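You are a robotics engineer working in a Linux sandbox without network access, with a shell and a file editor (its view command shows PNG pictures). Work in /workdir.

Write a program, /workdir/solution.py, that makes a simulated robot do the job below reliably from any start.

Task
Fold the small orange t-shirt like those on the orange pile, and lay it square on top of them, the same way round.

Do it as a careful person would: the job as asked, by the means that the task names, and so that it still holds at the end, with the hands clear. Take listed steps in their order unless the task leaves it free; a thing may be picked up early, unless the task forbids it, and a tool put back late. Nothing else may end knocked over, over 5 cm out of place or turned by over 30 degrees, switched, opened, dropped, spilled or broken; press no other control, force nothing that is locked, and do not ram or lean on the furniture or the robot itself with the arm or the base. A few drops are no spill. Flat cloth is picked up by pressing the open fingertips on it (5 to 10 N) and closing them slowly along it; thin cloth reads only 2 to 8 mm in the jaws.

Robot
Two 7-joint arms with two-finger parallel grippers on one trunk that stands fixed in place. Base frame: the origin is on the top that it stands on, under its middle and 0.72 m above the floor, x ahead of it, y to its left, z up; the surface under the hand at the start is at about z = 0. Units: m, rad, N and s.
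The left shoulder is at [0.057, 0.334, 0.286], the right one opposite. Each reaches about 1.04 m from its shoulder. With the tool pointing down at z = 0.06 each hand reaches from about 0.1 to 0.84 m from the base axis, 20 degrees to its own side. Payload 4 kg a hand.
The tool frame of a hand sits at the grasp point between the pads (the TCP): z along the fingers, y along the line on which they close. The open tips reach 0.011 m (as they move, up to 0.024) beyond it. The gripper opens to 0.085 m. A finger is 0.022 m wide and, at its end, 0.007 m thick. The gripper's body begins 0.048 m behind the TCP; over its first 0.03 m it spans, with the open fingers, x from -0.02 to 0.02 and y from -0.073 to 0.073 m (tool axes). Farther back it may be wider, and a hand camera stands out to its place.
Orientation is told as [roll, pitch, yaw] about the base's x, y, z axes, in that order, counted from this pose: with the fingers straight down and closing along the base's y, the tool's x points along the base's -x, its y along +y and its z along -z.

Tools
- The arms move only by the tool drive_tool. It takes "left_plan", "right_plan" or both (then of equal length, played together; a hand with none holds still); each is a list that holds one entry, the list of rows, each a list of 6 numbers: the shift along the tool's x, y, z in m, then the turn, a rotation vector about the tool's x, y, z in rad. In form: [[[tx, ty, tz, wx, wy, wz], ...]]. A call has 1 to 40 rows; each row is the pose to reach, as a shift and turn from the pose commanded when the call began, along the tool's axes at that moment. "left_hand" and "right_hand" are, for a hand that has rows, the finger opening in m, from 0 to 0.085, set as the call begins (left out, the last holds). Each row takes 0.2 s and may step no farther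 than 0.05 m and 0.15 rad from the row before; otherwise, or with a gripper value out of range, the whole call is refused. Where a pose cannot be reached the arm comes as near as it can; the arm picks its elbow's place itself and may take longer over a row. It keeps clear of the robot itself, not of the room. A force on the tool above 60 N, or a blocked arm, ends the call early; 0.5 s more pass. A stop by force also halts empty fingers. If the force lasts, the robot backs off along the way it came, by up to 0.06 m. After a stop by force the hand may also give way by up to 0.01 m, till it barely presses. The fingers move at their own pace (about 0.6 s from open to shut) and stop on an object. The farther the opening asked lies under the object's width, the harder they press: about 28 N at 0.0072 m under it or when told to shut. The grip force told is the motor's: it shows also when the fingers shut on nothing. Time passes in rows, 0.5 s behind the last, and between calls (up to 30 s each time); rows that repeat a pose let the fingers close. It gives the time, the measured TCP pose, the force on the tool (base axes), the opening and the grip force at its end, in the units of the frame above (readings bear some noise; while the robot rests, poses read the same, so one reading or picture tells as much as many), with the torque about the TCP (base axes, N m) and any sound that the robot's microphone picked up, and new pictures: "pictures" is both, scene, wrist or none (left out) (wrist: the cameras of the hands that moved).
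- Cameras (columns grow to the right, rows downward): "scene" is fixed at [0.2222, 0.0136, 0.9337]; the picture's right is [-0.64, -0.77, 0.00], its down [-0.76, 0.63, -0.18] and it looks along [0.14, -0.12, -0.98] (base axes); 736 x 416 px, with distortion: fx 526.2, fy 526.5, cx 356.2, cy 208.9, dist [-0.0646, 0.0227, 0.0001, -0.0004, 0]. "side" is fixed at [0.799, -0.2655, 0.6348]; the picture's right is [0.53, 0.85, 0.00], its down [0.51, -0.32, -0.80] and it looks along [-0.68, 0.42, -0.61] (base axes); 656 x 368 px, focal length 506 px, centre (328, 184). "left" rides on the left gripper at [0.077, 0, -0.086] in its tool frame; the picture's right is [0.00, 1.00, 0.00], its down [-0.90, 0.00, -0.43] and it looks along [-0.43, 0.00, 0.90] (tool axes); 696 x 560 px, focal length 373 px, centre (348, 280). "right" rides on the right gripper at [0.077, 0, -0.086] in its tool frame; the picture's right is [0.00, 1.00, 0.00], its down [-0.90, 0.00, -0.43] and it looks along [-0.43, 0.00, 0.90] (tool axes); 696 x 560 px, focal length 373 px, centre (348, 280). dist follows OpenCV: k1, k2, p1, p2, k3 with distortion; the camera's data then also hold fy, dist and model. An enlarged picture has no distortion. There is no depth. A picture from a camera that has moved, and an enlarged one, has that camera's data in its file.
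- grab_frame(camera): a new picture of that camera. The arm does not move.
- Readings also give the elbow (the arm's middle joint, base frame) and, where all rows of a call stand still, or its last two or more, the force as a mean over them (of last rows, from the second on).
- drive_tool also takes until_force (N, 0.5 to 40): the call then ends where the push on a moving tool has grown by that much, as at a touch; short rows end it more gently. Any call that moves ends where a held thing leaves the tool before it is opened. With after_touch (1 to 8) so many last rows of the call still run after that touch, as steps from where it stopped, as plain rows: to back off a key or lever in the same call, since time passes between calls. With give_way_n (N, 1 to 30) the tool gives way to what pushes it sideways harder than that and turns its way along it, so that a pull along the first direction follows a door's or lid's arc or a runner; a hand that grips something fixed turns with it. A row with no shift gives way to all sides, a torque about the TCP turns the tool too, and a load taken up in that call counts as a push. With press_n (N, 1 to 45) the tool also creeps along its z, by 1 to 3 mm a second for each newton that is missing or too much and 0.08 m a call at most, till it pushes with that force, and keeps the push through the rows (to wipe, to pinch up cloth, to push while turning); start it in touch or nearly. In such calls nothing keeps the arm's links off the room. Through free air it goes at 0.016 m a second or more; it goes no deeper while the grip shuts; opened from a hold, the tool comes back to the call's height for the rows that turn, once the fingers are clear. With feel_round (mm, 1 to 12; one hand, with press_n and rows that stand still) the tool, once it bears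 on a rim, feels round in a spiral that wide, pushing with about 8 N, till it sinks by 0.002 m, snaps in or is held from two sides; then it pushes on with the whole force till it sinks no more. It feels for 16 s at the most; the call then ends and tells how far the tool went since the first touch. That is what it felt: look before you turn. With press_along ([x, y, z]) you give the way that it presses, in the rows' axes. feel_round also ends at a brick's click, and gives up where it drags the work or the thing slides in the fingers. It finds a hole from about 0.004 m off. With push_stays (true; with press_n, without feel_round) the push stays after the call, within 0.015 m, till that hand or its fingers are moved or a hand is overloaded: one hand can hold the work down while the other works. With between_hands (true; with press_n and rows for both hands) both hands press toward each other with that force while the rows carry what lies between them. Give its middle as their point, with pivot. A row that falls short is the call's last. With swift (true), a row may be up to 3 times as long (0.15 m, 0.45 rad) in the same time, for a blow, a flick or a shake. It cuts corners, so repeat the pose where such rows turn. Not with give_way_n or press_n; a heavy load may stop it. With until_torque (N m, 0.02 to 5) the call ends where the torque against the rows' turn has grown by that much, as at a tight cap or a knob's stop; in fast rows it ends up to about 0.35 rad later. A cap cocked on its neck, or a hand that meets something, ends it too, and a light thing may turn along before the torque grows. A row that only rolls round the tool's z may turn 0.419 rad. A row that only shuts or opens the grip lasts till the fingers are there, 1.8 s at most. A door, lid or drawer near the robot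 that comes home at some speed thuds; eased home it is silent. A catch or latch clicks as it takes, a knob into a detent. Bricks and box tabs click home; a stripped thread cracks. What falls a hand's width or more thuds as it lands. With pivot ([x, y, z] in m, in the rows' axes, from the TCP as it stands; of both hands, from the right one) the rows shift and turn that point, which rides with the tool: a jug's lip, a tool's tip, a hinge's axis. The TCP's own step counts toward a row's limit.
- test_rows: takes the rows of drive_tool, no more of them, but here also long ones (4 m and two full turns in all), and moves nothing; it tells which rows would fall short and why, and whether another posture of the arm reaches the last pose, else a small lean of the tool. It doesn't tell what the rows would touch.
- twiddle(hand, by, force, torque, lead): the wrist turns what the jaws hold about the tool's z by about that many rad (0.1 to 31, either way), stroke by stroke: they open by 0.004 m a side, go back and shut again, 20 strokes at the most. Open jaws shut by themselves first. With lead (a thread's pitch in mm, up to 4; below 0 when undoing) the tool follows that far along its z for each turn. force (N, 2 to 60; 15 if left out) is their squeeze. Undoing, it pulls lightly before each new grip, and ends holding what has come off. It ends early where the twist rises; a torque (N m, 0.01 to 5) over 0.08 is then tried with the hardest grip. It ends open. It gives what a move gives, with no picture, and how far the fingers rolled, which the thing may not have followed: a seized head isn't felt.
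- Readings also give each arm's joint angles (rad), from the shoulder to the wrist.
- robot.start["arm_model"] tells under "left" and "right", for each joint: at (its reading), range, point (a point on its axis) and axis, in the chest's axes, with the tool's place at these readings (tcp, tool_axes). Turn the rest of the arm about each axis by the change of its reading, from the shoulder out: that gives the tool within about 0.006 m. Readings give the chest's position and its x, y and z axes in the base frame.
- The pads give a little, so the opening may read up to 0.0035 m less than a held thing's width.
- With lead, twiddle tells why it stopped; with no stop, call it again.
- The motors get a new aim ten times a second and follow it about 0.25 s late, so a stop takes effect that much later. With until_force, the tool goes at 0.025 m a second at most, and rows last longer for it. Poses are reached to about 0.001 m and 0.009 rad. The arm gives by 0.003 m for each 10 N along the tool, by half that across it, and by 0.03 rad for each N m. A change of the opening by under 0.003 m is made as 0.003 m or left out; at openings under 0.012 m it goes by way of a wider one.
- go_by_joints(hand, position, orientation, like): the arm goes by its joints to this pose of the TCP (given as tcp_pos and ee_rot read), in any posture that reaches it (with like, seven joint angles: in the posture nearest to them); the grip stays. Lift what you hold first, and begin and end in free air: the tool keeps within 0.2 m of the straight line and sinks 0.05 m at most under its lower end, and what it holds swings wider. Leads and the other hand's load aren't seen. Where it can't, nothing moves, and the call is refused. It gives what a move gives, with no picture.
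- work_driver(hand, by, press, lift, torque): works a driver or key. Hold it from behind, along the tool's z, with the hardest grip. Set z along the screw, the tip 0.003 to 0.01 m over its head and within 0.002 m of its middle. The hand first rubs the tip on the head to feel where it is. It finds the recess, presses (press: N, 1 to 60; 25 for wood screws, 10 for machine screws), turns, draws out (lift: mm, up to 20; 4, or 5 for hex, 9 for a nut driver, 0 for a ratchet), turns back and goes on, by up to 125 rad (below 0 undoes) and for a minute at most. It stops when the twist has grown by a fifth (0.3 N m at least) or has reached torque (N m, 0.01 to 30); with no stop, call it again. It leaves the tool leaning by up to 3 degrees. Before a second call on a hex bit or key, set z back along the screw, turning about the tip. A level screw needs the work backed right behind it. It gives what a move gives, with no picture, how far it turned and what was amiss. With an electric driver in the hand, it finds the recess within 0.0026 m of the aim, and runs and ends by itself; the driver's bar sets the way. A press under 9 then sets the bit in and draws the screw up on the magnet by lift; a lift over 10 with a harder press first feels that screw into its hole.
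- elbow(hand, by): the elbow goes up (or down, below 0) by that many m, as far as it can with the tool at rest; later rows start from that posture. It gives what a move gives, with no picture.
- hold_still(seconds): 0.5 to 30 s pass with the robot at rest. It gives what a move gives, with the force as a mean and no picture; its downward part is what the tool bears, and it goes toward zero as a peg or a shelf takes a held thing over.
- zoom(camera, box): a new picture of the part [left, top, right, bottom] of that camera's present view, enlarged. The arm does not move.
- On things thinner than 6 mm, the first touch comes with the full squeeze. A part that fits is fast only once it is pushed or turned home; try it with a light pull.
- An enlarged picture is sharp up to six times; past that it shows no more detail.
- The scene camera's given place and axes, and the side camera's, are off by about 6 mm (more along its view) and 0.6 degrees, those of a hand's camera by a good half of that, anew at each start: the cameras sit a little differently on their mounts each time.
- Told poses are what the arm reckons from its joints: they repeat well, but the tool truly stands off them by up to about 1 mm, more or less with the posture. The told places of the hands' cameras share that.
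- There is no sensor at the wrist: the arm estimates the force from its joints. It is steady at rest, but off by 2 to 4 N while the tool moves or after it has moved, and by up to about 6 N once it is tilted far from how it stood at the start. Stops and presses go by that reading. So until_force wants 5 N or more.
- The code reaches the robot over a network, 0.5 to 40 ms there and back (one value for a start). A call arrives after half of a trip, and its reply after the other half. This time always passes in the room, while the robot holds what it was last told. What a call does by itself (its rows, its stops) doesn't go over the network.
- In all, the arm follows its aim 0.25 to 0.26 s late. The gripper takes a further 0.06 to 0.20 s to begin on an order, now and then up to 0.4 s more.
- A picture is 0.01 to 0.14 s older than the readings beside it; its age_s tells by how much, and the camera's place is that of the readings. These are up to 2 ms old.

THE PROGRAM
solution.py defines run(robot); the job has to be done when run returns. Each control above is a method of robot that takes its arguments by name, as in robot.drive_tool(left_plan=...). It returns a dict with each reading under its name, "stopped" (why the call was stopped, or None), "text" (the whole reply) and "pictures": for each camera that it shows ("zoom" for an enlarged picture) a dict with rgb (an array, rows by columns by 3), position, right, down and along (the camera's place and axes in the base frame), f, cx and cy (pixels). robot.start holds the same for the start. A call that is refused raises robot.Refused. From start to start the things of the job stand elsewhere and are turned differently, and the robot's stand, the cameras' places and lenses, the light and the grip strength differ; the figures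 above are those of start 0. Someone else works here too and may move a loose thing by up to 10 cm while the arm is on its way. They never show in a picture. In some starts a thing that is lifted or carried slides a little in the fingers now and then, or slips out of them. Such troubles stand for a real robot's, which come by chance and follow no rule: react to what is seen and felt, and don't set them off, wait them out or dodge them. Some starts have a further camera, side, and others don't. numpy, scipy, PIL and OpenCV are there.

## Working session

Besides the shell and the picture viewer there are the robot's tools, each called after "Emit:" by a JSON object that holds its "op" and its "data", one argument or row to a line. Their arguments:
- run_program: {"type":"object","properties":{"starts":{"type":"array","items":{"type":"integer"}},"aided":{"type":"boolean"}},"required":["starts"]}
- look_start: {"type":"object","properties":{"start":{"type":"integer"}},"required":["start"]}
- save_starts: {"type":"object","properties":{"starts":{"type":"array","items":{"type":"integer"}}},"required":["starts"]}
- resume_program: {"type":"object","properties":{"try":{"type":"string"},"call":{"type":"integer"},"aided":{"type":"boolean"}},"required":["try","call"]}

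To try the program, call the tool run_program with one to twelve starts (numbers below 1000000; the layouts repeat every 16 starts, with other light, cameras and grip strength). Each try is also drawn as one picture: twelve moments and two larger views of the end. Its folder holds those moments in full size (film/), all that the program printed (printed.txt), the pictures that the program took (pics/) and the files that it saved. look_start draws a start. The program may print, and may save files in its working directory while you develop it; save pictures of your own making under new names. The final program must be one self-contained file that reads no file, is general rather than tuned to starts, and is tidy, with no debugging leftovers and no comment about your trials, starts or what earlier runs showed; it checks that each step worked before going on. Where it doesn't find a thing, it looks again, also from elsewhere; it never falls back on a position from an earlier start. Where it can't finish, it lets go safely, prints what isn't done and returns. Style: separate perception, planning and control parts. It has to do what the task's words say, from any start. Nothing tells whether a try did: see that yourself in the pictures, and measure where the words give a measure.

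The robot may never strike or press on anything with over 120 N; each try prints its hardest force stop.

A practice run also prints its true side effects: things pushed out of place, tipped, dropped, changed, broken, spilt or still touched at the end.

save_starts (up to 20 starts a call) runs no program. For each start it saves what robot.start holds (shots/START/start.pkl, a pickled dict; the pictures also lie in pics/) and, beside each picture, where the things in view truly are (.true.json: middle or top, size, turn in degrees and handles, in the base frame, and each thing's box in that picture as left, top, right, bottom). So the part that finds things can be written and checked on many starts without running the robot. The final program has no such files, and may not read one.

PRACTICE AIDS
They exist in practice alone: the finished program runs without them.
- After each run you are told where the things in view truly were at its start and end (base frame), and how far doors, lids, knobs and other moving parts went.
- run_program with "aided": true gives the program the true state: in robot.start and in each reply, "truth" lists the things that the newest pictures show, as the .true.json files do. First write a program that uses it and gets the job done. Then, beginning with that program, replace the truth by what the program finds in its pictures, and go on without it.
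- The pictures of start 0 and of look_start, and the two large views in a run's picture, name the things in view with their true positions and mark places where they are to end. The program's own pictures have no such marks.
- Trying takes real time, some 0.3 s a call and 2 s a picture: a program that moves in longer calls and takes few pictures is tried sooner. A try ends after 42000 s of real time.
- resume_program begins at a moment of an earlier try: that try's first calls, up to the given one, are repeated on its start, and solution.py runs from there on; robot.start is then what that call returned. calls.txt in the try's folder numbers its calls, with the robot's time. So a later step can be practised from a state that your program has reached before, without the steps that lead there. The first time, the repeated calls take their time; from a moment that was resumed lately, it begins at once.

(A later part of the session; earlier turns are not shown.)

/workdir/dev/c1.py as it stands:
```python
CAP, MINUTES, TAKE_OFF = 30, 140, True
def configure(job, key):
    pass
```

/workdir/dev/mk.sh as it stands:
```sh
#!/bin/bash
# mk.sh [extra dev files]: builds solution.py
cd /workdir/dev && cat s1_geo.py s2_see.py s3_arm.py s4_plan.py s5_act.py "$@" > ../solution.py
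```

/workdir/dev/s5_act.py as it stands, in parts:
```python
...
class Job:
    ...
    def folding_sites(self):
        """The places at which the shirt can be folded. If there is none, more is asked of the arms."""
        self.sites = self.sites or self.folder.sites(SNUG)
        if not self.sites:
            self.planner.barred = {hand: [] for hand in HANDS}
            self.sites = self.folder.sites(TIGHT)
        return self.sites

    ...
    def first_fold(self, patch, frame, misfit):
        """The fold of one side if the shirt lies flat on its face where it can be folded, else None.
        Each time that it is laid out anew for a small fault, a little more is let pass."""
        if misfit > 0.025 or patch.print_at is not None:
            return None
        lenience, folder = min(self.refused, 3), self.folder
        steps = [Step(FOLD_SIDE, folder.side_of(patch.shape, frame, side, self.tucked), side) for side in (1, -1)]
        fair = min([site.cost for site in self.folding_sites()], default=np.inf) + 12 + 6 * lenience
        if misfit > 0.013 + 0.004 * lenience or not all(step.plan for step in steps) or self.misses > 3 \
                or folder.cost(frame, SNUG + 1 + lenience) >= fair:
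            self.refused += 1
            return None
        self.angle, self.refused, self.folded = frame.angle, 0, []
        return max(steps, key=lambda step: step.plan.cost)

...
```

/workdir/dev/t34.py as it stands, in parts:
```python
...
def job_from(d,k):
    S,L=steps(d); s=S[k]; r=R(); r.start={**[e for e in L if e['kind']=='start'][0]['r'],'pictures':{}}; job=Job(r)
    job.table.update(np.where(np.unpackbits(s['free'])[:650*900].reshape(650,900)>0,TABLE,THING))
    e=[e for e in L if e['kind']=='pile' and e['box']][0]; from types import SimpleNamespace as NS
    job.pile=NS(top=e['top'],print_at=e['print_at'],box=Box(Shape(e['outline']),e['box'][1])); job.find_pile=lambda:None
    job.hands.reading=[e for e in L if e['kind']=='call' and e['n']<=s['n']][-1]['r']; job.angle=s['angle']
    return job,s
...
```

```bash
cd /workdir/dev; cat s1_geo.py; export OMP_NUM_THREADS=1 OPENBLAS_NUM_THREADS=1; time python t34.py ../runs/018_start1023 4 2>&1 | tail -30 | cut -c1-250
```

```text
"""Folds the loose t-shirt like those on the pile and lays it on top of them.

The shirt is lifted and laid out until it lies flat on its face. Its sides are then folded in, its hem is
brought up to its shoulders, and the packet is turned over onto the pile. Every step begins with a fresh
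look, and the look decides which step comes next.
"""
import itertools
from collections import namedtuple
from functools import partial

import cv2
import numpy as np
from scipy import ndimage
from scipy.spatial.transform import Rotation

HANDS = ("left", "right")
OTHER = {"left": "right", "right": "left"}
TOOL_DOWN = np.diag([-1.0, 1.0, -1.0])
TIP = 0.024          # how far the shut fingertips reach beyond the TCP
MIRROR = np.array([-1.0, 1.0])


class Setback(Exception):
    """A step did not go as planned; the job goes on from a fresh look."""


# =========================================================================== geometry

def norm(v):
    return np.linalg.norm(v, axis=-1)


def unit(v):
    return np.asarray(v, float) / max(np.linalg.norm(v), 1e-9)


def heading(angle):
    return np.stack([np.cos(angle), np.sin(angle)], -1)


def angle_of(v):
    return np.arctan2(v[..., 1], v[..., 0])


def left_of(v):
    return np.array([-v[1], v[0]])


def wrap(angle):
    return (angle + np.pi) % (2 * np.pi) - np.pi


def excess(value, limit):
    return np.maximum(0, value - limit)


def at_height(xy, z):
    xy = np.asarray(xy)[..., :2]
    return np.concatenate([xy, np.full(xy.shape[:-1] + (1,), z)], -1)


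def evenly(polygon, spacing):
    """Points at even distances round a closed polygon."""
    closed = np.vstack([polygon, polygon[:1]])
    run = np.r_[0, np.cumsum(norm(np.diff(closed, axis=0)))]
    at = np.linspace(0, run[-1], max(8, int(run[-1] / spacing)), endpoint=False)
    return np.stack([np.interp(at, run, closed[:, i]) for i in (0, 1)], 1)


def disc(radius, spacing):
    """Points of a grid that fill a disc round the origin."""
    steps = np.arange(-int(radius / spacing), int(radius / spacing) + 1) * spacing
    points = np.array(list(itertools.product(steps, steps)))
    return points[norm(points) <= radius]


def sample(field, cells):
    """Values of a grid at places given in (row, column)."""
    flat = cells.astype(np.float32).reshape(-1, 2)
    grid = np.resize(flat, ((len(flat) + 1023) // 1024, 1024, 2))
    values = cv2.remap(field, grid[..., 1], grid[..., 0], cv2.INTER_LINEAR, borderMode=cv2.BORDER_REPLICATE)
    return values.ravel()[:len(flat)].reshape(cells.shape[:-1])


def behind_balls(origin, rays, centres, radii):
    """Which unit rays from the origin meet one of the balls."""
    away = norm(centres - origin)
    apart = away > radii + 0.015
    limits = np.sqrt(away[apart] ** 2 - radii[apart] ** 2)
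    return (rays @ (centres[apart] - origin).T > limits).any(-1)


class Frame:
    """A place and a turn on the table. On a shirt, x runs across it and y from its collar toward its hem."""

    def __init__(self, origin, angle):
        self.origin, self.angle = np.asarray(origin, float), float(angle)
        self.axes = heading(np.array([angle, angle + np.pi / 2]))

    def place(self, points):
        return np.asarray(points) @ self.axes + self.origin

    def local(self, points):
        return (np.asarray(points) - self.origin) @ self.axes.T


class Way:
    """A pose of the fingertips. At yaw 0 the fingers close along y and the camera stands out to -x;
    `lean` is the level direction toward which the fingers point, with the angle as its length.
    `step` is the longest row on the way to this pose."""

    def __init__(self, xy, z, yaw, lean=(0.0, 0.0), step=0.045):
        self.tip, self.yaw = np.array([xy[0], xy[1], z], float), float(yaw)
        self.lean, self.step = np.asarray(lean, float), step

    @classmethod
    def of_tool(cls, tcp, axes):
        fingers = axes[:, 2]
        lean = unit(fingers[:2]) * np.arccos(np.clip(-fingers[2], -1, 1))
        upright = Rotation.from_rotvec([lean[1], -lean[0], 0]).as_matrix().T @ axes
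        tip = tcp + TIP * fingers
        return cls(tip, tip[2], angle_of(-upright[:2, 0]), lean)

    def but(self, xy=None, z=None, yaw=None, lean=None, step=None):
        return Way(self.tip if xy is None else xy, self.tip[2] if z is None else z,
                   self.yaw if yaw is None else yaw, self.lean if lean is None else lean, step or self.step)

    def toward(self, other, share):
        tip = self.tip + share * (other.tip - self.tip)
        return Way(tip, tip[2], self.yaw + share * (other.yaw - self.yaw),
                   self.lean + share * (other.lean - self.lean))

    def rows_to(self, other):
        lean, spin = norm(other.lean - self.lean), abs(other.yaw - self.yaw)
        shift = norm(other.tip - self.tip) + TIP * lean
        turn = np.hypot(spin, lean) + 0.3 * min(lean, spin)
        return max(1, int(np.ceil(max(shift / other.step, turn / 0.14))))


def tool_poses(ways):
    """TCP positions and tool axes of a list of poses."""
    lean = np.array([[w.lean[1], -w.lean[0], 0.0] for w in ways])
    spin = np.array([[0.0, 0.0, w.yaw] for w in ways])
    axes = (Rotation.from_rotvec(lean) * Rotation.from_rotvec(spin)).as_matrix() @ TOOL_DOWN
    return np.array([w.tip for w in ways]) - TIP * axes[:, :, 2], axes


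def in_rows(routes):
    """Cuts routes of equal length, each beginning with its starting pose, into rows played together."""
    rows = {hand: [] for hand in routes}
    for k in range(1, len(next(iter(routes.values())))):
        count = max(route[k - 1].rows_to(route[k]) for route in routes.values())
        for hand, route in routes.items():
            rows[hand] += [route[k - 1].toward(route[k], (i + 1) / count) for i in range(count)]
    return rows


def fingertip_drop(opening):
    """How much less far the fingertips reach at this opening than when shut."""
    swing = (opening / 2 - 0.0053) / 0.057
    return 0.057 * (1 - np.sqrt(1 - swing ** 2))


class Shape:
    """A region of the plane given by its outline, with its signed distance (below 0 inside)."""
    CELL = 0.002

    def __init__(self, outline):
        outline = np.asarray(outline, float)
        area = cv2.contourArea(outline.astype(np.float32), oriented=True)
        self.outline, self.area = (outline, area) if area > 0 else (outline[::-1], -area)
        self.corner = outline.min(0) - 0.1
        mask = np.zeros(((outline.max(0) + 0.1 - self.corner) / self.CELL).astype(int), np.uint8)
        cv2.fillPoly(mask, [np.round((outline - self.corner)[:, ::-1] / self.CELL * 16).astype(np.int32)], 1, shift=4)
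        self.middle = self.corner + np.argwhere(mask).mean(0) * self.CELL
        field = ndimage.distance_transform_edt(1 - mask) - ndimage.distance_transform_edt(mask)
        self.field = (ndimage.gaussian_filter(field - 0.5 * np.sign(field) + 0.5, 0.7) * self.CELL).astype(np.float32)

    def distance(self, points):
        return sample(self.field, (np.asarray(points) - self.corner) / self.CELL)

    def sides(self, tolerance, hull=False):
        """The outline as straight pieces (start, end), counter-clockwise."""
        points = self.outline.astype(np.float32)
        points = cv2.approxPolyDP(cv2.convexHull(points) if hull else points, tolerance, True)[:, 0].astype(float)
        return list(zip(points, np.roll(points, -1, 0)))

    def tips(self):
        """The corners that stand out: (point, outward direction, sharpness from 0.5 to 1)."""
        edge, ring = evenly(self.outline, 0.004), heading(np.linspace(0, 2 * np.pi, 48, endpoint=False))
        outside = np.mean([np.clip(0.5 + self.distance(edge[:, None] + r * ring) / 0.008, 0, 1)
                           for r in (0.02, 0.035, 0.05)], 0)
        sharpness = outside.mean(1)
        peaks = (sharpness == ndimage.maximum_filter1d(sharpness, 21, mode="wrap")) & (sharpness > 0.52)
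        return [(edge[i], unit(outside[i] @ ring), sharpness[i]) for i in np.flatnonzero(peaks)]
4 misfit 0.008 (array([0.17, 0.35]), np.float64(-166.0))
  plan 7.4
  plan 0.6
  plan 7.5
  plan 8.3
  plan 0.6
  plan 8.6
cost 25.03799312377498
real	0m6.029s
user	0m5.537s
sys	0m0.151s
```

```bash
cd /workdir/dev; export OMP_NUM_THREADS=1 OPENBLAS_NUM_THREADS=1; cat > t71.py <<'EOF'
"""t71.py dir steps: sites at these steps"""
from t34 import *
for k in map(int,sys.argv[2:]):
    job,s=job_from(sys.argv[1],k); t=time.time()
    sites=job.folding_sites()
    print(k,s.get('short'),'%.0fs'%(time.time()-t),*[f"{np.degrees(s.frame.angle):.0f}°{np.round(s.frame.origin,2)} {s.cost:.1f};" for s in sorted(sites,key=lambda s:s.cost)],flush=True)
EOF
python t71.py ../runs/018_start1023 3 & python t71.py ../runs/018_start1023 4; wait; cat ../runs/018_start1023/printed.txt | tail -5
```

```text
4 fold a side in 162s 195°[0.2  0.34] 12.8; 202°[0.16 0.32] 13.8; 188°[0.22 0.34] 15.3; 180°[0.24 0.32] 15.6; 188°[0.26 0.32] 15.8; 30°[ 0.34 -0.1 ] 17.9; 38°[ 0.36 -0.08] 19.6; 195°[0.16 0.32] 21.9; 128°[0.42 0.32] 22.7; 202°[0.12 0.3 ] 24.3; 120°[0.44 0.28] 24.6; 45°[ 0.4  -0.02] 24.8; 172°[0.28 0.32] 27.3; 38°[ 0.36 -0.04] 27.7;
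3 collar 171s 195°[0.2  0.34] 12.2; 202°[0.16 0.32] 14.5; 188°[0.22 0.34] 14.9; 180°[0.24 0.32] 15.2; 30°[ 0.34 -0.1 ] 18.0; 38°[ 0.36 -0.08] 19.4; 188°[0.26 0.34] 19.8; 202°[0.12 0.3 ] 22.4; 195°[0.16 0.32] 22.4; 128°[0.42 0.3 ] 23.8; 120°[0.44 0.26] 24.9; 45°[ 0.4  -0.04] 25.1; 172°[0.28 0.32] 25.6; 180°[0.26 0.36] 28.6; 38°[ 0.36 -0.04] 32.5;
V3 | tip | tip | ends | collar | S | S | H | T | p -12 and 10, o 17, s 14, turned 1 | DONE
```

```bash
cd /workdir/dev; export OMP_NUM_THREADS=1 OPENBLAS_NUM_THREADS=1; cat ed.py; sed -i 's/default=np.inf) + 12 + 6 \* lenience/default=np.inf) + 15 + 6 * lenience/' s5_act.py; grep -n "fair =" s5_act.py; cat fakerun.py; cat sim.py
```

```text
def sub(f,*pairs):
    s=open(f).read()
    for a,b in zip(pairs[::2],pairs[1::2]):
        assert s.count(a)==1,(f,a,s.count(a)); s=s.replace(a,b)
    open(f,'w').write(s)
def swap(f,a,b,new):
    s=open(f).read(); i=s.index(a); j=s.index(b,i+1) if b else len(s); open(f,'w').write(s[:i]+new+s[j:])
350:        fair = min([site.cost for site in self.folding_sites()], default=np.inf) + 15 + 6 * lenience
import sys,os; sys.path.insert(0,'/workdir/dev')
import sim
n=int(sys.argv[1]); os.makedirs(f'/tmp/fr{n}',exist_ok=True); os.chdir(f'/tmp/fr{n}')
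if os.path.exists('log.pkl'): os.remove('log.pkl')
G={}; exec(compile(open('/workdir/solution.py').read(),'solution','exec'),G)
r=sim.Sim(n); r.single=True
ns=G['Job'].next_step
def spy(self,patch):
    s=ns(self,patch); r.single=s.name=='lay it out'; return s
G['Job'].next_step=spy
G['FIRST_CREEP']=G['SECOND_CREEP']=G['HEM_CREEP']=float(os.environ.get('CREEP',0.0)); G['CAP']=int(sys.argv[2]); G['run'](r); print(n,r.t,r.warn[:4])
"""dry run with a rough cloth (projective dynamics, no self-collision) and flat-shaded pictures"""
from lib import *
import scipy.sparse as sp, scipy.sparse.linalg as sl, os
from scipy.spatial import Delaunay
class Cloth:
    def __init__(s,c,rng):
        P=np.vstack([PATTERN,[p for p in evenly(PATTERN,0.024) if norm(PATTERN-p).min()>0.012],[p for p in (disc(.36,.024)+[0,.21]) if FLAT.distance(p)<-0.012]])
        T=Delaunay(P).simplices; T=T[FLAT.distance(P[T].mean(1))<-0.002]; s.P,s.T=P,T
        E={}
        for t in T:
            for k in range(3): E.setdefault(tuple(sorted((t[k],t[(k+1)%3]))),[]).append(t[(k+2)%3])
        e=np.array(list(E)); n=len(P); s.l=norm(P[e[:,0]]-P[e[:,1]])
        s.D=sp.csr_matrix((np.tile([1.,-1],len(e)),(np.repeat(np.arange(len(e)),2),e.ravel())),(len(e),n)); s.Dt=s.D.T.tocsr()
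        B=[]
        for (a,b),o in E.items():
            if len(o)==2:
                i=[a,b]+o; w=np.linalg.svd(np.vstack([P[i].T,np.ones(4)]))[2][-1]; r=np.zeros(n); r[i]=w; B.append(r)
        B=sp.csr_matrix(np.array(B)); s.k=60.; s.A=(sp.eye(n)+s.k*s.Dt@s.D+0.8*B.T@B).tocsc()
        s.pins={}; s.fac(); s.order=np.zeros(n); s.t=0; s.bed=lambda x:0*x[:,0]
        q=Frame((0,0),rng.uniform(0,6.3)).place(P-[0,.21]); s.x=np.c_[q[:,0]*.3+.03*np.sin(q[:,1]*25)+c[0],.04*np.sin(q[:,0]*30)+c[1],q[:,1]+.3]; s.v=0*s.x
        for _ in range(250): s.step({})
        s.x[:,:2]+=c-s.x[:,:2].mean(0)
    def fac(s):
        w=np.zeros(len(s.P))
        for i,_ in s.pins.values(): w[i]=300
        s.w=w; s.lu=sl.splu((s.A+sp.diags(w)).tocsc())
    def step(s,tips,dt=0.02):
        y=s.x+s.v*dt*0.8-[0,0,9.8*dt*dt]; x=s.x+s.v*dt*0.5; goal=0*x; bed=s.bed(s.x); f=getattr(s,'f',0*x)
        for h,(i,off) in s.pins.items(): goal[i]=tips[h][0]+off@tips[h][1].T
        for _ in range(6):
            d=s.D@x; d*=(s.l/np.maximum(norm(d),1e-6))[:,None]
            x=s.lu.solve(y+f+s.k*(s.Dt@d)+s.w[:,None]*goal)
            f[:,2]=np.maximum(0,f[:,2]+1.5*(bed-x[:,2])); f[:,:2]+=1.5*(s.x-x)[:,:2]; f[:,:2]*=np.minimum(1,0.7*f[:,2]/(norm(f[:,:2])+1e-9))[:,None]
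        s.f=f; s.v=(x-s.x)/dt; s.x=x; s.t+=dt; up=x[:,2]>bed+0.02; s.order[up]=s.t
class Refused(Exception): pass
class Sim:
    Refused=Refused
    def __init__(s,n,seed=0):
        s.start=start(n); T=truth(n); s.T=T; s.rng=np.random.default_rng(n+100*seed); s.pl=Planner(s.start,None); s.arms=s.pl.arms
        s.q={h:np.array(s.start[h+'_joint angles']) for h in HANDS}; s.w=dict.fromkeys(HANDS,0.085); s.t=0; s.n=n; s.warn=[]
        s.cmd={h:tuple(x[0] for x in s.arms[h].forward(s.q[h][None])[:2]) for h in HANDS}
        g=lambda k:[t for t in T if k in t['name']]
        s.cloth=Cloth(np.array(g('small')[0]['centre'][:2]),s.rng)
        lay=n%16; s.tab=Frame({2:(-.05,.1),6:(-.05,.05),14:(-.05,.05),8:(0,.1),9:(-.1,0),15:(-.15,.15)}.get(lay,(0,0)),0)
        if lay==5: s.tab=Frame(np.array([0.449,-0.40])-Frame((0,0),-2.356).place([.265,.4]),-2.356)
        s.piles=[]
        for t in sorted(g('folded'),key=lambda t:t['centre'][2]):
            a=np.radians(t['yaw']); a=a if left_of(heading(a))@s.tab.axes[0]>0 else a+np.pi
            s.piles.append(Frame(Frame(t['centre'][:2],a).place([0,-.1145]),a))
        s.cloth.bed=lambda x:0.042*np.clip(1-(np.abs(s.piles[-1].local(x[:,:2])-[0,.1145])-[.1,.12]).max(1)/.02,0,1)
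        s.things=[(Frame(s.tab.place([.435,-.4]),s.tab.angle),(.095,.125),.04,(150,145,130)),(Frame(s.tab.place([.265,.4]),s.tab.angle),(.021,.067),.03,(190,140,72))]
        if os.environ.get('FLAT'):
            c=s.cloth; P=c.P-[0,.21]; n_=heading(s.rng.uniform(0,6.3)); P=P-2*np.maximum(0,P@n_-0.08)[:,None]*n_
            c.x=at_height(Frame((.3,-.08) if lay==5 else (.33+s.tab.origin[0]*.6,-.05+s.tab.origin[1]),s.rng.uniform(0,6.3)).place(.8*(P-P.mean(0))*[s.rng.choice([-1,1]),1]),0.); c.v*=0
        if os.environ.get('AT'):
            a,x,y=map(float,os.environ['AT'].split(',')); s.cloth.x=at_height(Frame((x,y),np.radians(a)).place(s.cloth.P),0.); s.cloth.v*=0
            if not os.environ.get('UP'): s.cloth.x=at_height(Frame((x,y),np.radians(a)).place(s.cloth.P*MIRROR),0.)
        s.start['pictures']={c:s.render(p) for c,p in s.start['pictures'].items()}
    def render(s,p):
        p={k:v for k,v in p.items() if k not in('dist','fy')}; H,W=p['rgb'].shape[:2]; im=np.zeros((H,W,3),'u1'); im[:]=(130,110,55)
        def poly(P,col):
            u,v=proj(p,P)
            if u.min()>-9000 and np.abs([u,v]).max()<2e4: cv2.fillPoly(im,[np.round(np.c_[u,v]*4).astype('i4')],col,shift=2)
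        for x in np.arange(-.1,.57,.068):
            for y in np.arange(-.53,.64,.118): poly(at_height(s.tab.place([[x,y],[x+.068,y],[x+.068,y+.118],[x,y+.118]]),0),(135,160,155))
        for f,(a,b),z,col in s.things: poly(at_height(f.place([[-a,-b],[a,-b],[a,b],[-a,b]]),z),col)
        K=[([[0,0],[sx*.032,0],[0,sy*.042]],(250,245,230) if sx*sy>0 else (90,120,140)) for sx in(1,-1) for sy in(1,-1)]
        half=HALF_PATTERN[:4]+[(.0945,.022),(.0945,.229)]
        for f,z in zip(s.piles,(.02,.042)):
            poly(at_height(f.place(half+[(-x,y) for x,y in half[::-1]]),z),(225,120,55))
            for k,col in K: poly(at_height(f.place(k+np.array([0,.145])),z),col)
        c=s.cloth; X=c.x.copy(); X[:,2]=np.maximum(X[:,2],c.bed(X))+0.004+0.015*(c.bed(X)>.03)
        for t in c.T[np.argsort(c.order[c.T].mean(1)+100*excess((c.x[:,2]-c.bed(X))[c.T].mean(1),0.02))]:
            m=c.P[t].mean(0)-np.array([0,.145]); col=(225,120,55); cr=lambda A:left_of((A[1]-A[0])[:2])@(A[2]-A[0])[:2]
            if abs(m[0])/.036+abs(m[1])/.046<1 and cr(X[t])*cr(c.P[t])<0: col=(250,245,230) if m[0]*m[1]>0 else (90,120,140)
            poly(X[t],col)
        return {**p,'rgb':im}
    def cam(s,h):
        p,R=s.cmd[h]; A=EYE_AXES/norm(EYE_AXES)[:,None]@R.T
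        return s.render(dict(rgb=np.zeros((560,696,3)),position=p+R@EYE,right=A[0],down=A[1],along=A[2],f=373,cx=348,cy=280))
    def reply(s,pics=()):
        r={'stopped':None,'time_s':s.t,'text':'','pictures':{h:s.cam(h) for h in pics}}
        for h in HANDS:
            p,R=s.cmd[h]; r[h+'_tcp_pos']=p.tolist(); r[h+'_ee_rot']=Rotation.from_matrix(R@TOOL_DOWN).as_euler('xyz').tolist(); r[h+'_joint angles']=s.q[h].tolist()
            r[h+'_width']=0.004 if h in s.cloth.pins else s.w[h]; r[h+'_wrist_force']=[0,0,8.]
        return r
    def tips(s): return {h:(p+R[:,2]*TIP,R) for h,(p,R) in s.cmd.items()}
    def check(s):
        g=least_gap(*s.arms['left'].body(s.q['left']),*s.arms['right'].body(s.q['right']))
        if g<0: s.warn.append(f'collide {g:.3f}')
    def drive_tool(s,**k):
        P={h:np.array(k[h+'_plan'][0]) for h in HANDS if h+'_plan' in k}; c0=dict(s.cmd); c=s.cloth
        for h in P:
            w=k.get(h+'_hand',s.w[h]); tip,R=s.tips()[h]
            if w>0.01 and h in c.pins: del c.pins[h]; c.fac()
            if w==0 and s.w[h]>0:
                d=norm(c.x[:,:2]-tip[:2]); i=[]
                for j in np.argsort(d):
                    if d[j]<0.022 and not(i and s.single) and all(norm(c.P[j]-c.P[o])>0.035 for o in i): i.append(j)
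                if i: c.pins[h]=(np.array(i),np.c_[c.x[i,:2]-tip[:2],np.zeros(len(i))]@R); c.fac()
            s.w[h]=w; X=np.vstack([np.zeros(6),P[h]]); Rr=Rotation.from_rotvec(X[:,3:])
            assert len(P[h])<=40 and norm(np.diff(X[:,:3],axis=0)).max()<=(0.15 if k.get('swift') else 0.05) and (Rr[:-1].inv()*Rr[1:]).magnitude().max()<=0.15,'row too long'
        for i in range(len(next(iter(P.values())))):
            bad=False; t0=s.tips()
            for h in P:
                p=c0[h][0]+c0[h][1]@P[h][i,:3]; R=c0[h][1]@Rotation.from_rotvec(P[h][i,3:]).as_matrix()
                q,m=s.arms[h].solve(s.q[h][None],p,R,5); s.q[h]=q[0]; s.cmd[h]=(p,R)
                if m[0]>0.005: s.warn.append(f'short {h} {p.round(2)}'); bad=True; s.cmd[h]=tuple(x[0] for x in s.arms[h].forward(q)[:2])
            s.check(); s.t+=0.2; t1=s.tips()
            if c.pins or np.abs(c.v).max()>0.02:
                for a in np.arange(1,11)/10: c.step({h:(t0[h][0]+a*(t1[h][0]-t0[h][0]),t1[h][1]) for h in HANDS})
            if bad: break
        s.t+=0.5; return s.reply(P if k.get('pictures') else ())
    def go_by_joints(s,hand,position,orientation,like):
        s.cmd[hand]=(np.array(position),Rotation.from_euler('xyz',orientation).as_matrix()@TOOL_DOWN); q0=s.q[hand]; s.t+=1+3*np.abs(like-q0).max()
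        for a in np.linspace(0,1,12): s.q[hand]=q0+a*(like-q0); s.check()
        return s.reply()
if __name__=='__main__':
    import lib; lib.CREEP=-0.008
    import io,contextlib,traceback
    for n in map(int,sys.argv[2:]):
        t=time.time(); r=Sim(n); job=Job(r); job.STEPS=int(sys.argv[1]);  ims=[]; ns=job.next_step
        def spy(patch):
            t1=time.time(); name,plan=ns(patch); pickle.dump(patch.shape.outline,open(f'/tmp/o_{n}_{len(ims)}.pkl','wb')); r.single=name=='lay it out'; im=np.repeat((job.table.to_rim>0)[...,None]*np.uint8(160),3,2); px=lambda p:((np.asarray(p)[...,:2]-MAP_CORNER)/CELL)[...,::-1].astype('i4')
            cv2.fillPoly(im,[px(patch.shape.outline)],(0,120,255)); cv2.polylines(im,[px(job.pile.box.rim())],True,(0,0,255),2)
            if patch.print_at is not None: cv2.circle(im,tuple(px(patch.print_at).tolist()),9,(255,255,255),-1)
            for h,rt in {h:[plan.pinch[h]]+plan.carry[h] for h in plan.pinch}.items():
                col=(0,255,0) if h=='left' else (255,0,0); cv2.polylines(im,[px([w.tip for w in rt])],False,col,3); cv2.circle(im,tuple(px(rt[0].tip).tolist()),7,col,-1)
            im=cv2.resize(np.ascontiguousarray(im[::-1,::-1][130:530,170:720]),None,fx=.36,fy=.36,interpolation=cv2.INTER_AREA)
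            cv2.putText(im,f'{n} {name[-10:]} {plan.cost:.1f} {time.time()-t1:.0f}s',(2,140),0,.4,(0,255,255),1); ims.append(im); return name,plan
        job.next_step=spy; out=io.StringIO()
        with contextlib.redirect_stdout(out):
            try: ok=job.run()
            except Exception: ok='EXC '+traceback.format_exc()[-700:]
        L=out.getvalue().splitlines()
        print(n,ok,f'sim {r.t:.0f} cpu {time.time()-t:.0f}',' '.join(l if l.startswith(('setback','on the')) else l.split()[-1] for l in L),job.holds,r.warn[:3],flush=True)
        if ims: grid(ims,job.STEPS,f'/tmp/sim_{n}.png')
```

```bash
cd /workdir/dev; export OMP_NUM_THREADS=1 OPENBLAS_NUM_THREADS=1; ./mk.sh wrap.py c1.py; (CREEP=-0.008 UP=1 AT=195,.3,.22 timeout 560 python fakerun.py 4 6 2>&1 | tail -4 | cut -c1-400) & (CREEP=0.0 UP=1 AT=195,.3,.22 timeout 560 python fakerun.py 0 6 2>&1 | tail -4 | cut -c1-400); wait
```

```text
S | S | H | T | p -13 and 4, l 73, o 52, s 16, turned 2 | off | tip
4 206.24808794136888 []
hem | S | S | H | T | p 10 and -4, l 26, o 18, s 11, turned 2 | DONE
0 216.47546539124355 []
```

```bash
cd /workdir/dev; sed -i 's/^CAP, MINUTES, TAKE_OFF = .*/CAP, MINUTES, TAKE_OFF = 36, 190, True/' c1.py; ./mk.sh wrap.py c1.py; python -c "import ast;ast.parse(open('/workdir/solution.py').read())"; mkdir -p old/b019; cp s?_*.py old/b019/
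```

```text
(no output)
```

Emit:
{"op": "run_program", "data": {
  "starts": [1104,1105,1106,1108,1109,1110,1112,1116,1117,1118,1119,1125],
  "aided": true
}}

```text
start 1104: the program ran to its end; ended at 57 s after 21 calls; force stops 0; side effects: none; picture: runs/019_start1104/film.png
truly, at the start (base frame, m): small orange t-shirt middle [0.353, -0.044, 0.026], its own corners (two of the hem, then the upper outer ends) [[0.336, -0.036, 0.001], [0.362, -0.097, 0.001], [0.38, -0.135, 0.005], [0.297, 0.038, 0.001]], the middle of its top edge [0.338, -0.158, 0.001], 24% lying open; folded orange t-shirt middle [0.465, 0.335, 0.031], turned 102.0 degrees; folded orange t-shirt middle [0.454, 0.323, 0.01], turned 99.0 degrees; grey returns basket middle [0.435, -0.4, 0.025], turned 90.0 degrees; clothes brush middle [0.265, 0.4, 0.015], turned 96.0 degrees
truly, at the end (base frame, m): small orange t-shirt middle [0.453, 0.045, 0.023], its own corners (two of the hem, then the upper outer ends) [[0.441, 0.09, 0.002], [0.489, -0.062, 0.002], [0.408, -0.043, 0.001], [0.495, 0.112, 0.017]], the middle of its top edge [0.391, 0.092, 0.004], 24% lying open; clothes brush middle [0.265, 0.4, 0.015], turned 96.0 degrees; folded orange t-shirt middle [0.465, 0.335, 0.031], turned 102.0 degrees; folded orange t-shirt middle [0.454, 0.323, 0.01], turned 99.0 degrees
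tip | ! cloth slipped from the fingers | EXC turn self.lay_step(choices + blind_holds(patch.shape, self.last_ends, self.in_a_row("tip"))[:6], patch.shape.middle) |                                    ~~~~~~~~~~~^^^^^^^^^^^^^^^^^^^^^^^^^^^^^^^^^^^^^^^^^^^^^^^^^^^ |   File "solution.py", line 1022, in blind_holds |     far = norm(spot - (last_ends[0] if hangs else shape.middle)) |                        ~~~~~~~~~^^^ | IndexError: list index out of range |

start 1105: the program ran to its end; ended at 684 s after 209 calls; force stops 0; side effects: none; picture: runs/019_start1105/film.png
truly, at the start (base frame, m): small orange t-shirt middle [0.411, -0.03, 0.026], its own corners (two of the hem, then the upper outer ends) [[0.393, -0.022, 0.001], [0.424, -0.082, 0.001], [0.443, -0.119, 0.005], [0.35, 0.049, 0.001]], the middle of its top edge [0.403, -0.144, 0.001], 24% lying open; folded orange t-shirt middle [0.457, 0.317, 0.031], turned 91.0 degrees; folded orange t-shirt middle [0.447, 0.313, 0.01], turned 88.0 degrees; grey returns basket middle [0.435, -0.4, 0.025], turned 90.0 degrees; clothes brush middle [0.265, 0.4, 0.015], turned 96.0 degrees
truly, at the end (base frame, m): small orange t-shirt middle [0.471, 0.318, 0.056], its own corners (two of the hem, then the upper outer ends) [[0.403, 0.278, 0.05], [0.411, 0.366, 0.057], [0.422, 0.343, 0.054], [0.416, 0.286, 0.05]], the middle of its top edge [0.351, 0.327, 0.043], 29% lying open; clothes brush middle [0.265, 0.4, 0.015], turned 96.0 degrees; folded orange t-shirt middle [0.457, 0.317, 0.031], turned 91.0 degrees; folded orange t-shirt middle [0.447, 0.313, 0.01], turned 88.0 degrees
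tip | tip | ends | tip | ends | hem | S | S | tip | tip | ends | collar | collar | S | S | H | T | p -6 and -8, l 10, o 8, s 3, turned 1 | DONE

start 1106: the program ran to its end; ended at 666 s after 196 calls; force stops 0; side effects: none; picture: runs/019_start1106/film.png
truly, at the start (base frame, m): small orange t-shirt middle [0.257, 0.065, 0.026], its own corners (two of the hem, then the upper outer ends) [[0.238, 0.066, 0.001], [0.288, 0.022, 0.001], [0.32, -0.006, 0.005], [0.171, 0.115, 0.001]], the middle of its top edge [0.293, -0.044, 0.001], 24% lying open; folded orange t-shirt middle [0.425, 0.42, 0.031], turned 93.0 degrees; folded orange t-shirt middle [0.415, 0.414, 0.01], turned 90.0 degrees; clothes brush middle [0.215, 0.5, 0.015], turned 96.0 degrees; grey returns basket middle [0.385, -0.3, 0.025], turned 90.0 degrees
truly, at the end (base frame, m): small orange t-shirt middle [0.431, 0.417, 0.056], its own corners (two of the hem, then the upper outer ends) [[0.365, 0.358, 0.054], [0.348, 0.429, 0.046], [0.362, 0.456, 0.057], [0.379, 0.372, 0.059]], the middle of its top edge [0.306, 0.413, 0.039], 28% lying open; folded orange t-shirt middle [0.425, 0.42, 0.031], turned 93.0 degrees; folded orange t-shirt middle [0.415, 0.414, 0.01], turned 90.0 degrees; clothes brush middle [0.215, 0.5, 0.015], turned 96.0 degrees
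tip | tip | ends | tip | tip | ends | tip | ends | collar | hem | S | S | H | T | ! pinch caught too little cloth | T | p -8 and -8, l 14, o 10, s 7, turned 2 | DONE

start 1108: the program ran to its end; ended at 477 s after 147 calls; force stops 0; side effects: none; picture: runs/019_start1108/film.png
truly, at the start (base frame, m): small orange t-shirt middle [0.374, 0.043, 0.026], its own corners (two of the hem, then the upper outer ends) [[0.358, 0.053, 0.001], [0.38, -0.01, 0.001], [0.395, -0.05, 0.005], [0.323, 0.128, 0.001]], the middle of its top edge [0.353, -0.07, 0.001], 24% lying open; folded orange t-shirt middle [0.46, 0.425, 0.031], turned 81.0 degrees; folded orange t-shirt middle [0.45, 0.428, 0.01], turned 78.0 degrees; grey returns basket middle [0.435, -0.4, 0.025], turned 90.0 degrees; clothes brush middle [0.265, 0.4, 0.015], turned 96.0 degrees
truly, at the end (base frame, m): small orange t-shirt middle [0.459, 0.421, 0.055], its own corners (two of the hem, then the upper outer ends) [[0.383, 0.409, 0.05], [0.38, 0.473, 0.047], [0.443, 0.437, 0.067], [0.406, 0.467, 0.055]], the middle of its top edge [0.341, 0.426, 0.037], 29% lying open; grey returns basket middle [0.435, -0.4, 0.025], turned 90.0 degrees; folded orange t-shirt middle [0.46, 0.425, 0.031], turned 81.0 degrees; folded orange t-shirt middle [0.45, 0.428, 0.01], turned 78.0 degrees; clothes brush middle [0.265, 0.4, 0.015], turned 96.0 degrees
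tip | tip | ends | ! right arm found no way | ends | ! right arm found no way | ends | tip | ends | collar | S | S | H | T | p 8 and -7, l 7, o 6, s 8, turned 0 | DONE

start 1109: the program ran to its end; ended at 895 s after 259 calls; force stops 0; side effects: none; picture: runs/019_start1109/film.png
truly, at the start (base frame, m): small orange t-shirt middle [0.078, -0.176, 0.026], its own corners (two of the hem, then the upper outer ends) [[0.096, -0.173, 0.001], [0.039, -0.139, 0.001], [0.002, -0.118, 0.005], [0.171, -0.209, 0.001]], the middle of its top edge [0.022, -0.075, 0.001], 24% lying open; clothes brush middle [0.449, -0.4, 0.015], turned -39.0 degrees; folded orange t-shirt middle [0.221, -0.466, 0.031], turned -47.0 degrees; folded orange t-shirt middle [0.227, -0.458, 0.01], turned -50.0 degrees; leaflet middle [0.83, -0.726, 0.153], turned -45.0 degrees
truly, at the end (base frame, m): small orange t-shirt middle [0.211, -0.16, 0.012], its own corners (two of the hem, then the upper outer ends) [[0.018, -0.136, 0.033], [0.149, -0.043, 0.002], [0.43, -0.2, 0.005], [0.244, -0.183, 0.001]], the middle of its top edge [0.363, -0.113, 0.029], 40% lying open; folded orange t-shirt middle [0.221, -0.466, 0.031], turned -47.0 degrees; clothes brush middle [0.451, -0.41, 0.015], turned -38.0 degrees; folded orange t-shirt middle [0.227, -0.459, 0.01], turned -50.0 degrees
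tip | ends | tip | ends | collar | hem | collar | collar | S | S | tip | ends | collar | hem | hem | hem | S | S | tip

start 1110: the program ran to its end; ended at 738 s after 214 calls; force stops 0; side effects: none; picture: runs/019_start1110/film.png
truly, at the start (base frame, m): small orange t-shirt middle [0.286, 0.016, 0.026], its own corners (two of the hem, then the upper outer ends) [[0.267, 0.02, 0.001], [0.309, -0.032, 0.001], [0.336, -0.065, 0.005], [0.21, 0.08, 0.001]], the middle of its top edge [0.302, -0.098, 0.001], 24% lying open; folded orange t-shirt middle [0.425, 0.356, 0.031], turned 100.0 degrees; folded orange t-shirt middle [0.414, 0.344, 0.01], turned 97.0 degrees; grey returns basket middle [0.385, -0.35, 0.025], turned 90.0 degrees; clothes brush middle [0.215, 0.45, 0.015], turned 96.0 degrees
truly, at the end (base frame, m): small orange t-shirt middle [0.437, 0.352, 0.054], its own corners (two of the hem, then the upper outer ends) [[0.345, 0.319, 0.054], [0.343, 0.366, 0.047], [0.409, 0.317, 0.055], [0.401, 0.375, 0.05]], the middle of its top edge [0.325, 0.331, 0.043], 27% lying open; folded orange t-shirt middle [0.426, 0.356, 0.031], turned 100.0 degrees; clothes brush middle [0.215, 0.45, 0.015], turned 96.0 degrees; folded orange t-shirt middle [0.415, 0.344, 0.01], turned 97.0 degrees
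tip | tip | ends | ! left arm found no way | ends | ! left arm found no way | ends | ! left arm found no way | ends | ! left arm found no way | tip | ends | collar | S | S | hem | collar | S | S | H | T | p 1 and 10, l 8, o 12, s 7, turned 2 | DONE

start 1112: the program ran to its end; ended at 703 s after 219 calls; force stops 0; side effects: none; picture: runs/019_start1112/film.png
truly, at the start (base frame, m): small orange t-shirt middle [0.41, 0.103, 0.026], its own corners (two of the hem, then the upper outer ends) [[0.392, 0.105, 0.001], [0.438, 0.057, 0.001], [0.467, 0.027, 0.005], [0.329, 0.16, 0.001]], the middle of its top edge [0.436, -0.009, 0.001], 24% lying open; folded orange t-shirt middle [0.459, 0.359, 0.031], turned 82.0 degrees; folded orange t-shirt middle [0.449, 0.363, 0.01], turned 80.0 degrees; grey returns basket middle [0.435, -0.3, 0.025], turned 90.0 degrees; clothes brush middle [0.265, 0.5, 0.015], turned 96.0 degrees
truly, at the end (base frame, m): small orange t-shirt middle [0.464, 0.356, 0.055], its own corners (two of the hem, then the upper outer ends) [[0.389, 0.342, 0.044], [0.392, 0.424, 0.046], [0.456, 0.409, 0.058], [0.382, 0.314, 0.062]], the middle of its top edge [0.342, 0.376, 0.042], 29% lying open; clothes brush middle [0.265, 0.5, 0.015], turned 96.0 degrees; folded orange t-shirt middle [0.459, 0.359, 0.031], turned 82.0 degrees; folded orange t-shirt middle [0.449, 0.363, 0.01], turned 80.0 degrees
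tip | tip | ends | ! pinch caught too little cloth | tip | tip | ends | tip | hem | collar | collar | collar | hem | S | S | H | T | p 13 and -3, l 18, o 13, s 4, turned 1 | DONE

start 1116: the program ran to its end; ended at 824 s after 217 calls; force stops 0; side effects: none; picture: runs/019_start1116/film.png
truly, at the start (base frame, m): small orange t-shirt middle [0.315, 0.042, 0.026], its own corners (two of the hem, then the upper outer ends) [[0.298, 0.05, 0.001], [0.327, -0.011, 0.001], [0.345, -0.049, 0.005], [0.256, 0.121, 0.001]], the middle of its top edge [0.305, -0.073, 0.001], 24% lying open; folded orange t-shirt middle [0.462, 0.392, 0.031], turned 108.0 degrees; folded orange t-shirt middle [0.453, 0.381, 0.01], turned 105.0 degrees; grey returns basket middle [0.435, -0.4, 0.025], turned 90.0 degrees; clothes brush middle [0.265, 0.4, 0.015], turned 96.0 degrees
truly, at the end (base frame, m): small orange t-shirt middle [0.472, 0.393, 0.054], its own corners (two of the hem, then the upper outer ends) [[0.42, 0.321, 0.051], [0.382, 0.412, 0.047], [0.381, 0.406, 0.055], [0.427, 0.422, 0.051]], the middle of its top edge [0.354, 0.347, 0.04], 30% lying open; folded orange t-shirt middle [0.462, 0.392, 0.031], turned 108.0 degrees; clothes brush middle [0.265, 0.4, 0.015], turned 96.0 degrees; folded orange t-shirt middle [0.453, 0.381, 0.01], turned 105.0 degrees
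tip | tip | ends | ! left arm found no way | ends | ! left arm found no way | ends | tip | tip | ends | tip | tip | ends | tip | ends | collar | S | S | H | T | p 5 and -2, l 20, o 13, s 12, turned 1 | DONE

start 1117: the program ran to its end; ended at 885 s after 253 calls; force stops 0; side effects: none; picture: runs/019_start1117/film.png
truly, at the start (base frame, m): small orange t-shirt middle [0.347, -0.033, 0.026], its own corners (two of the hem, then the upper outer ends) [[0.329, -0.028, 0.001], [0.366, -0.084, 0.001], [0.389, -0.118, 0.005], [0.277, 0.037, 0.001]], the middle of its top edge [0.353, -0.148, 0.001], 24% lying open; folded orange t-shirt middle [0.47, 0.376, 0.031], turned 84.0 degrees; folded orange t-shirt middle [0.46, 0.379, 0.01], turned 81.0 degrees; clothes brush middle [0.265, 0.4, 0.015], turned 96.0 degrees; grey returns basket middle [0.435, -0.4, 0.025], turned 90.0 degrees
truly, at the end (base frame, m): small orange t-shirt middle [0.477, 0.372, 0.056], its own corners (two of the hem, then the upper outer ends) [[0.393, 0.362, 0.049], [0.401, 0.424, 0.049], [0.427, 0.42, 0.055], [0.437, 0.345, 0.05]], the middle of its top edge [0.359, 0.371, 0.042], 26% lying open; clothes brush middle [0.265, 0.4, 0.015], turned 96.0 degrees; folded orange t-shirt middle [0.473, 0.376, 0.031], turned 84.0 degrees; folded orange t-shirt middle [0.463, 0.379, 0.01], turned 82.0 degrees
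tip | tip | ends | collar | hem | collar | hem | S | S | H | T | p 7 and 4, l 13, o 9, s 15, turned 3 | off | tip | ends | tip | ends | collar | S | S | H | T | p 15 and -13, l 4, o 6, s 4, turned 1 | DONE

start 1118: the program ran to its end; ended at 482 s after 148 calls; force stops 0; side effects: none; picture: runs/019_start1118/film.png
truly, at the start (base frame, m): small orange t-shirt middle [0.302, 0.05, 0.026], its own corners (two of the hem, then the upper outer ends) [[0.283, 0.05, 0.001], [0.334, 0.007, 0.001], [0.366, -0.02, 0.005], [0.215, 0.098, 0.001]], the middle of its top edge [0.34, -0.059, 0.001], 24% lying open; folded orange t-shirt middle [0.406, 0.399, 0.031], turned 101.0 degrees; folded orange t-shirt middle [0.395, 0.387, 0.01], turned 98.0 degrees; grey returns basket middle [0.385, -0.35, 0.025], turned 90.0 degrees; clothes brush middle [0.215, 0.45, 0.015], turned 96.0 degrees
truly, at the end (base frame, m): small orange t-shirt middle [0.411, 0.404, 0.055], its own corners (two of the hem, then the upper outer ends) [[0.342, 0.315, 0.051], [0.339, 0.409, 0.057], [0.357, 0.43, 0.06], [0.369, 0.367, 0.056]], the middle of its top edge [0.296, 0.38, 0.042], 27% lying open; folded orange t-shirt middle [0.406, 0.399, 0.031], turned 101.0 degrees; folded orange t-shirt middle [0.395, 0.387, 0.01], turned 98.0 degrees; clothes brush middle [0.215, 0.45, 0.015], turned 96.0 degrees
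tip | tip | ends | tip | tip | ends | collar | S | S | H | T | p -10 and -11, l 5, o 6, s 4, turned 2 | DONE

start 1119: the program ran to its end; ended at 646 s after 189 calls; force stops 0; side effects: none; picture: runs/019_start1119/film.png
truly, at the start (base frame, m): small orange t-shirt middle [0.189, 0.106, 0.026], its own corners (two of the hem, then the upper outer ends) [[0.17, 0.11, 0.001], [0.212, 0.058, 0.001], [0.238, 0.025, 0.005], [0.114, 0.171, 0.001]], the middle of its top edge [0.204, -0.008, 0.001], 24% lying open; folded orange t-shirt middle [0.304, 0.544, 0.031], turned 92.0 degrees; folded orange t-shirt middle [0.294, 0.539, 0.01], turned 89.0 degrees; grey returns basket middle [0.285, -0.25, 0.025], turned 90.0 degrees; clothes brush middle [0.115, 0.55, 0.015], turned 96.0 degrees
truly, at the end (base frame, m): small orange t-shirt middle [0.313, 0.55, 0.055], its own corners (two of the hem, then the upper outer ends) [[0.253, 0.519, 0.058], [0.238, 0.577, 0.049], [0.263, 0.625, 0.051], [0.278, 0.55, 0.046]], the middle of its top edge [0.189, 0.541, 0.042], 30% lying open; folded orange t-shirt middle [0.304, 0.544, 0.031], turned 92.0 degrees; folded orange t-shirt middle [0.294, 0.539, 0.01], turned 89.0 degrees; grey returns basket middle [0.285, -0.25, 0.025], turned 90.0 degrees; clothes brush middle [0.115, 0.55, 0.015], turned 96.0 degrees
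tip | tip | ends | tip | tip | ends | tip | tip | ends | collar | hem | S | S | H | ! fingers did not get down to the cloth | H | T | p -2 and -9, l 20, o 19, s 6, turned 1 | DONE

start 1125: the program ran to its end; ended at 886 s after 252 calls; force stops 0; side effects: none; picture: runs/019_start1125/film.png
truly, at the start (base frame, m): small orange t-shirt middle [0.078, -0.176, 0.026], its own corners (two of the hem, then the upper outer ends) [[0.096, -0.173, 0.001], [0.039, -0.139, 0.001], [0.002, -0.118, 0.005], [0.171, -0.209, 0.001]], the middle of its top edge [0.022, -0.075, 0.001], 24% lying open; clothes brush middle [0.449, -0.4, 0.015], turned -39.0 degrees; folded orange t-shirt middle [0.221, -0.466, 0.031], turned -47.0 degrees; folded orange t-shirt middle [0.227, -0.458, 0.01], turned -50.0 degrees
truly, at the end (base frame, m): small orange t-shirt middle [0.142, -0.169, 0.016], its own corners (two of the hem, then the upper outer ends) [[0.05, -0.172, 0.019], [0.054, -0.12, 0.002], [0.272, -0.233, 0.001], [0.149, -0.136, 0.001]], the middle of its top edge [0.276, -0.164, 0.001], 32% lying open; folded orange t-shirt middle [0.221, -0.466, 0.031], turned -47.0 degrees; clothes brush middle [0.449, -0.4, 0.015], turned -39.0 degrees; folded orange t-shirt middle [0.227, -0.458, 0.01], turned -50.0 degrees
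tip | tip | ends | tip | ends | collar | ! left arm was stopped on its way | collar | tip | tip | ends | collar | hem | S | S | H | T | ! arms did not get through | tip
```

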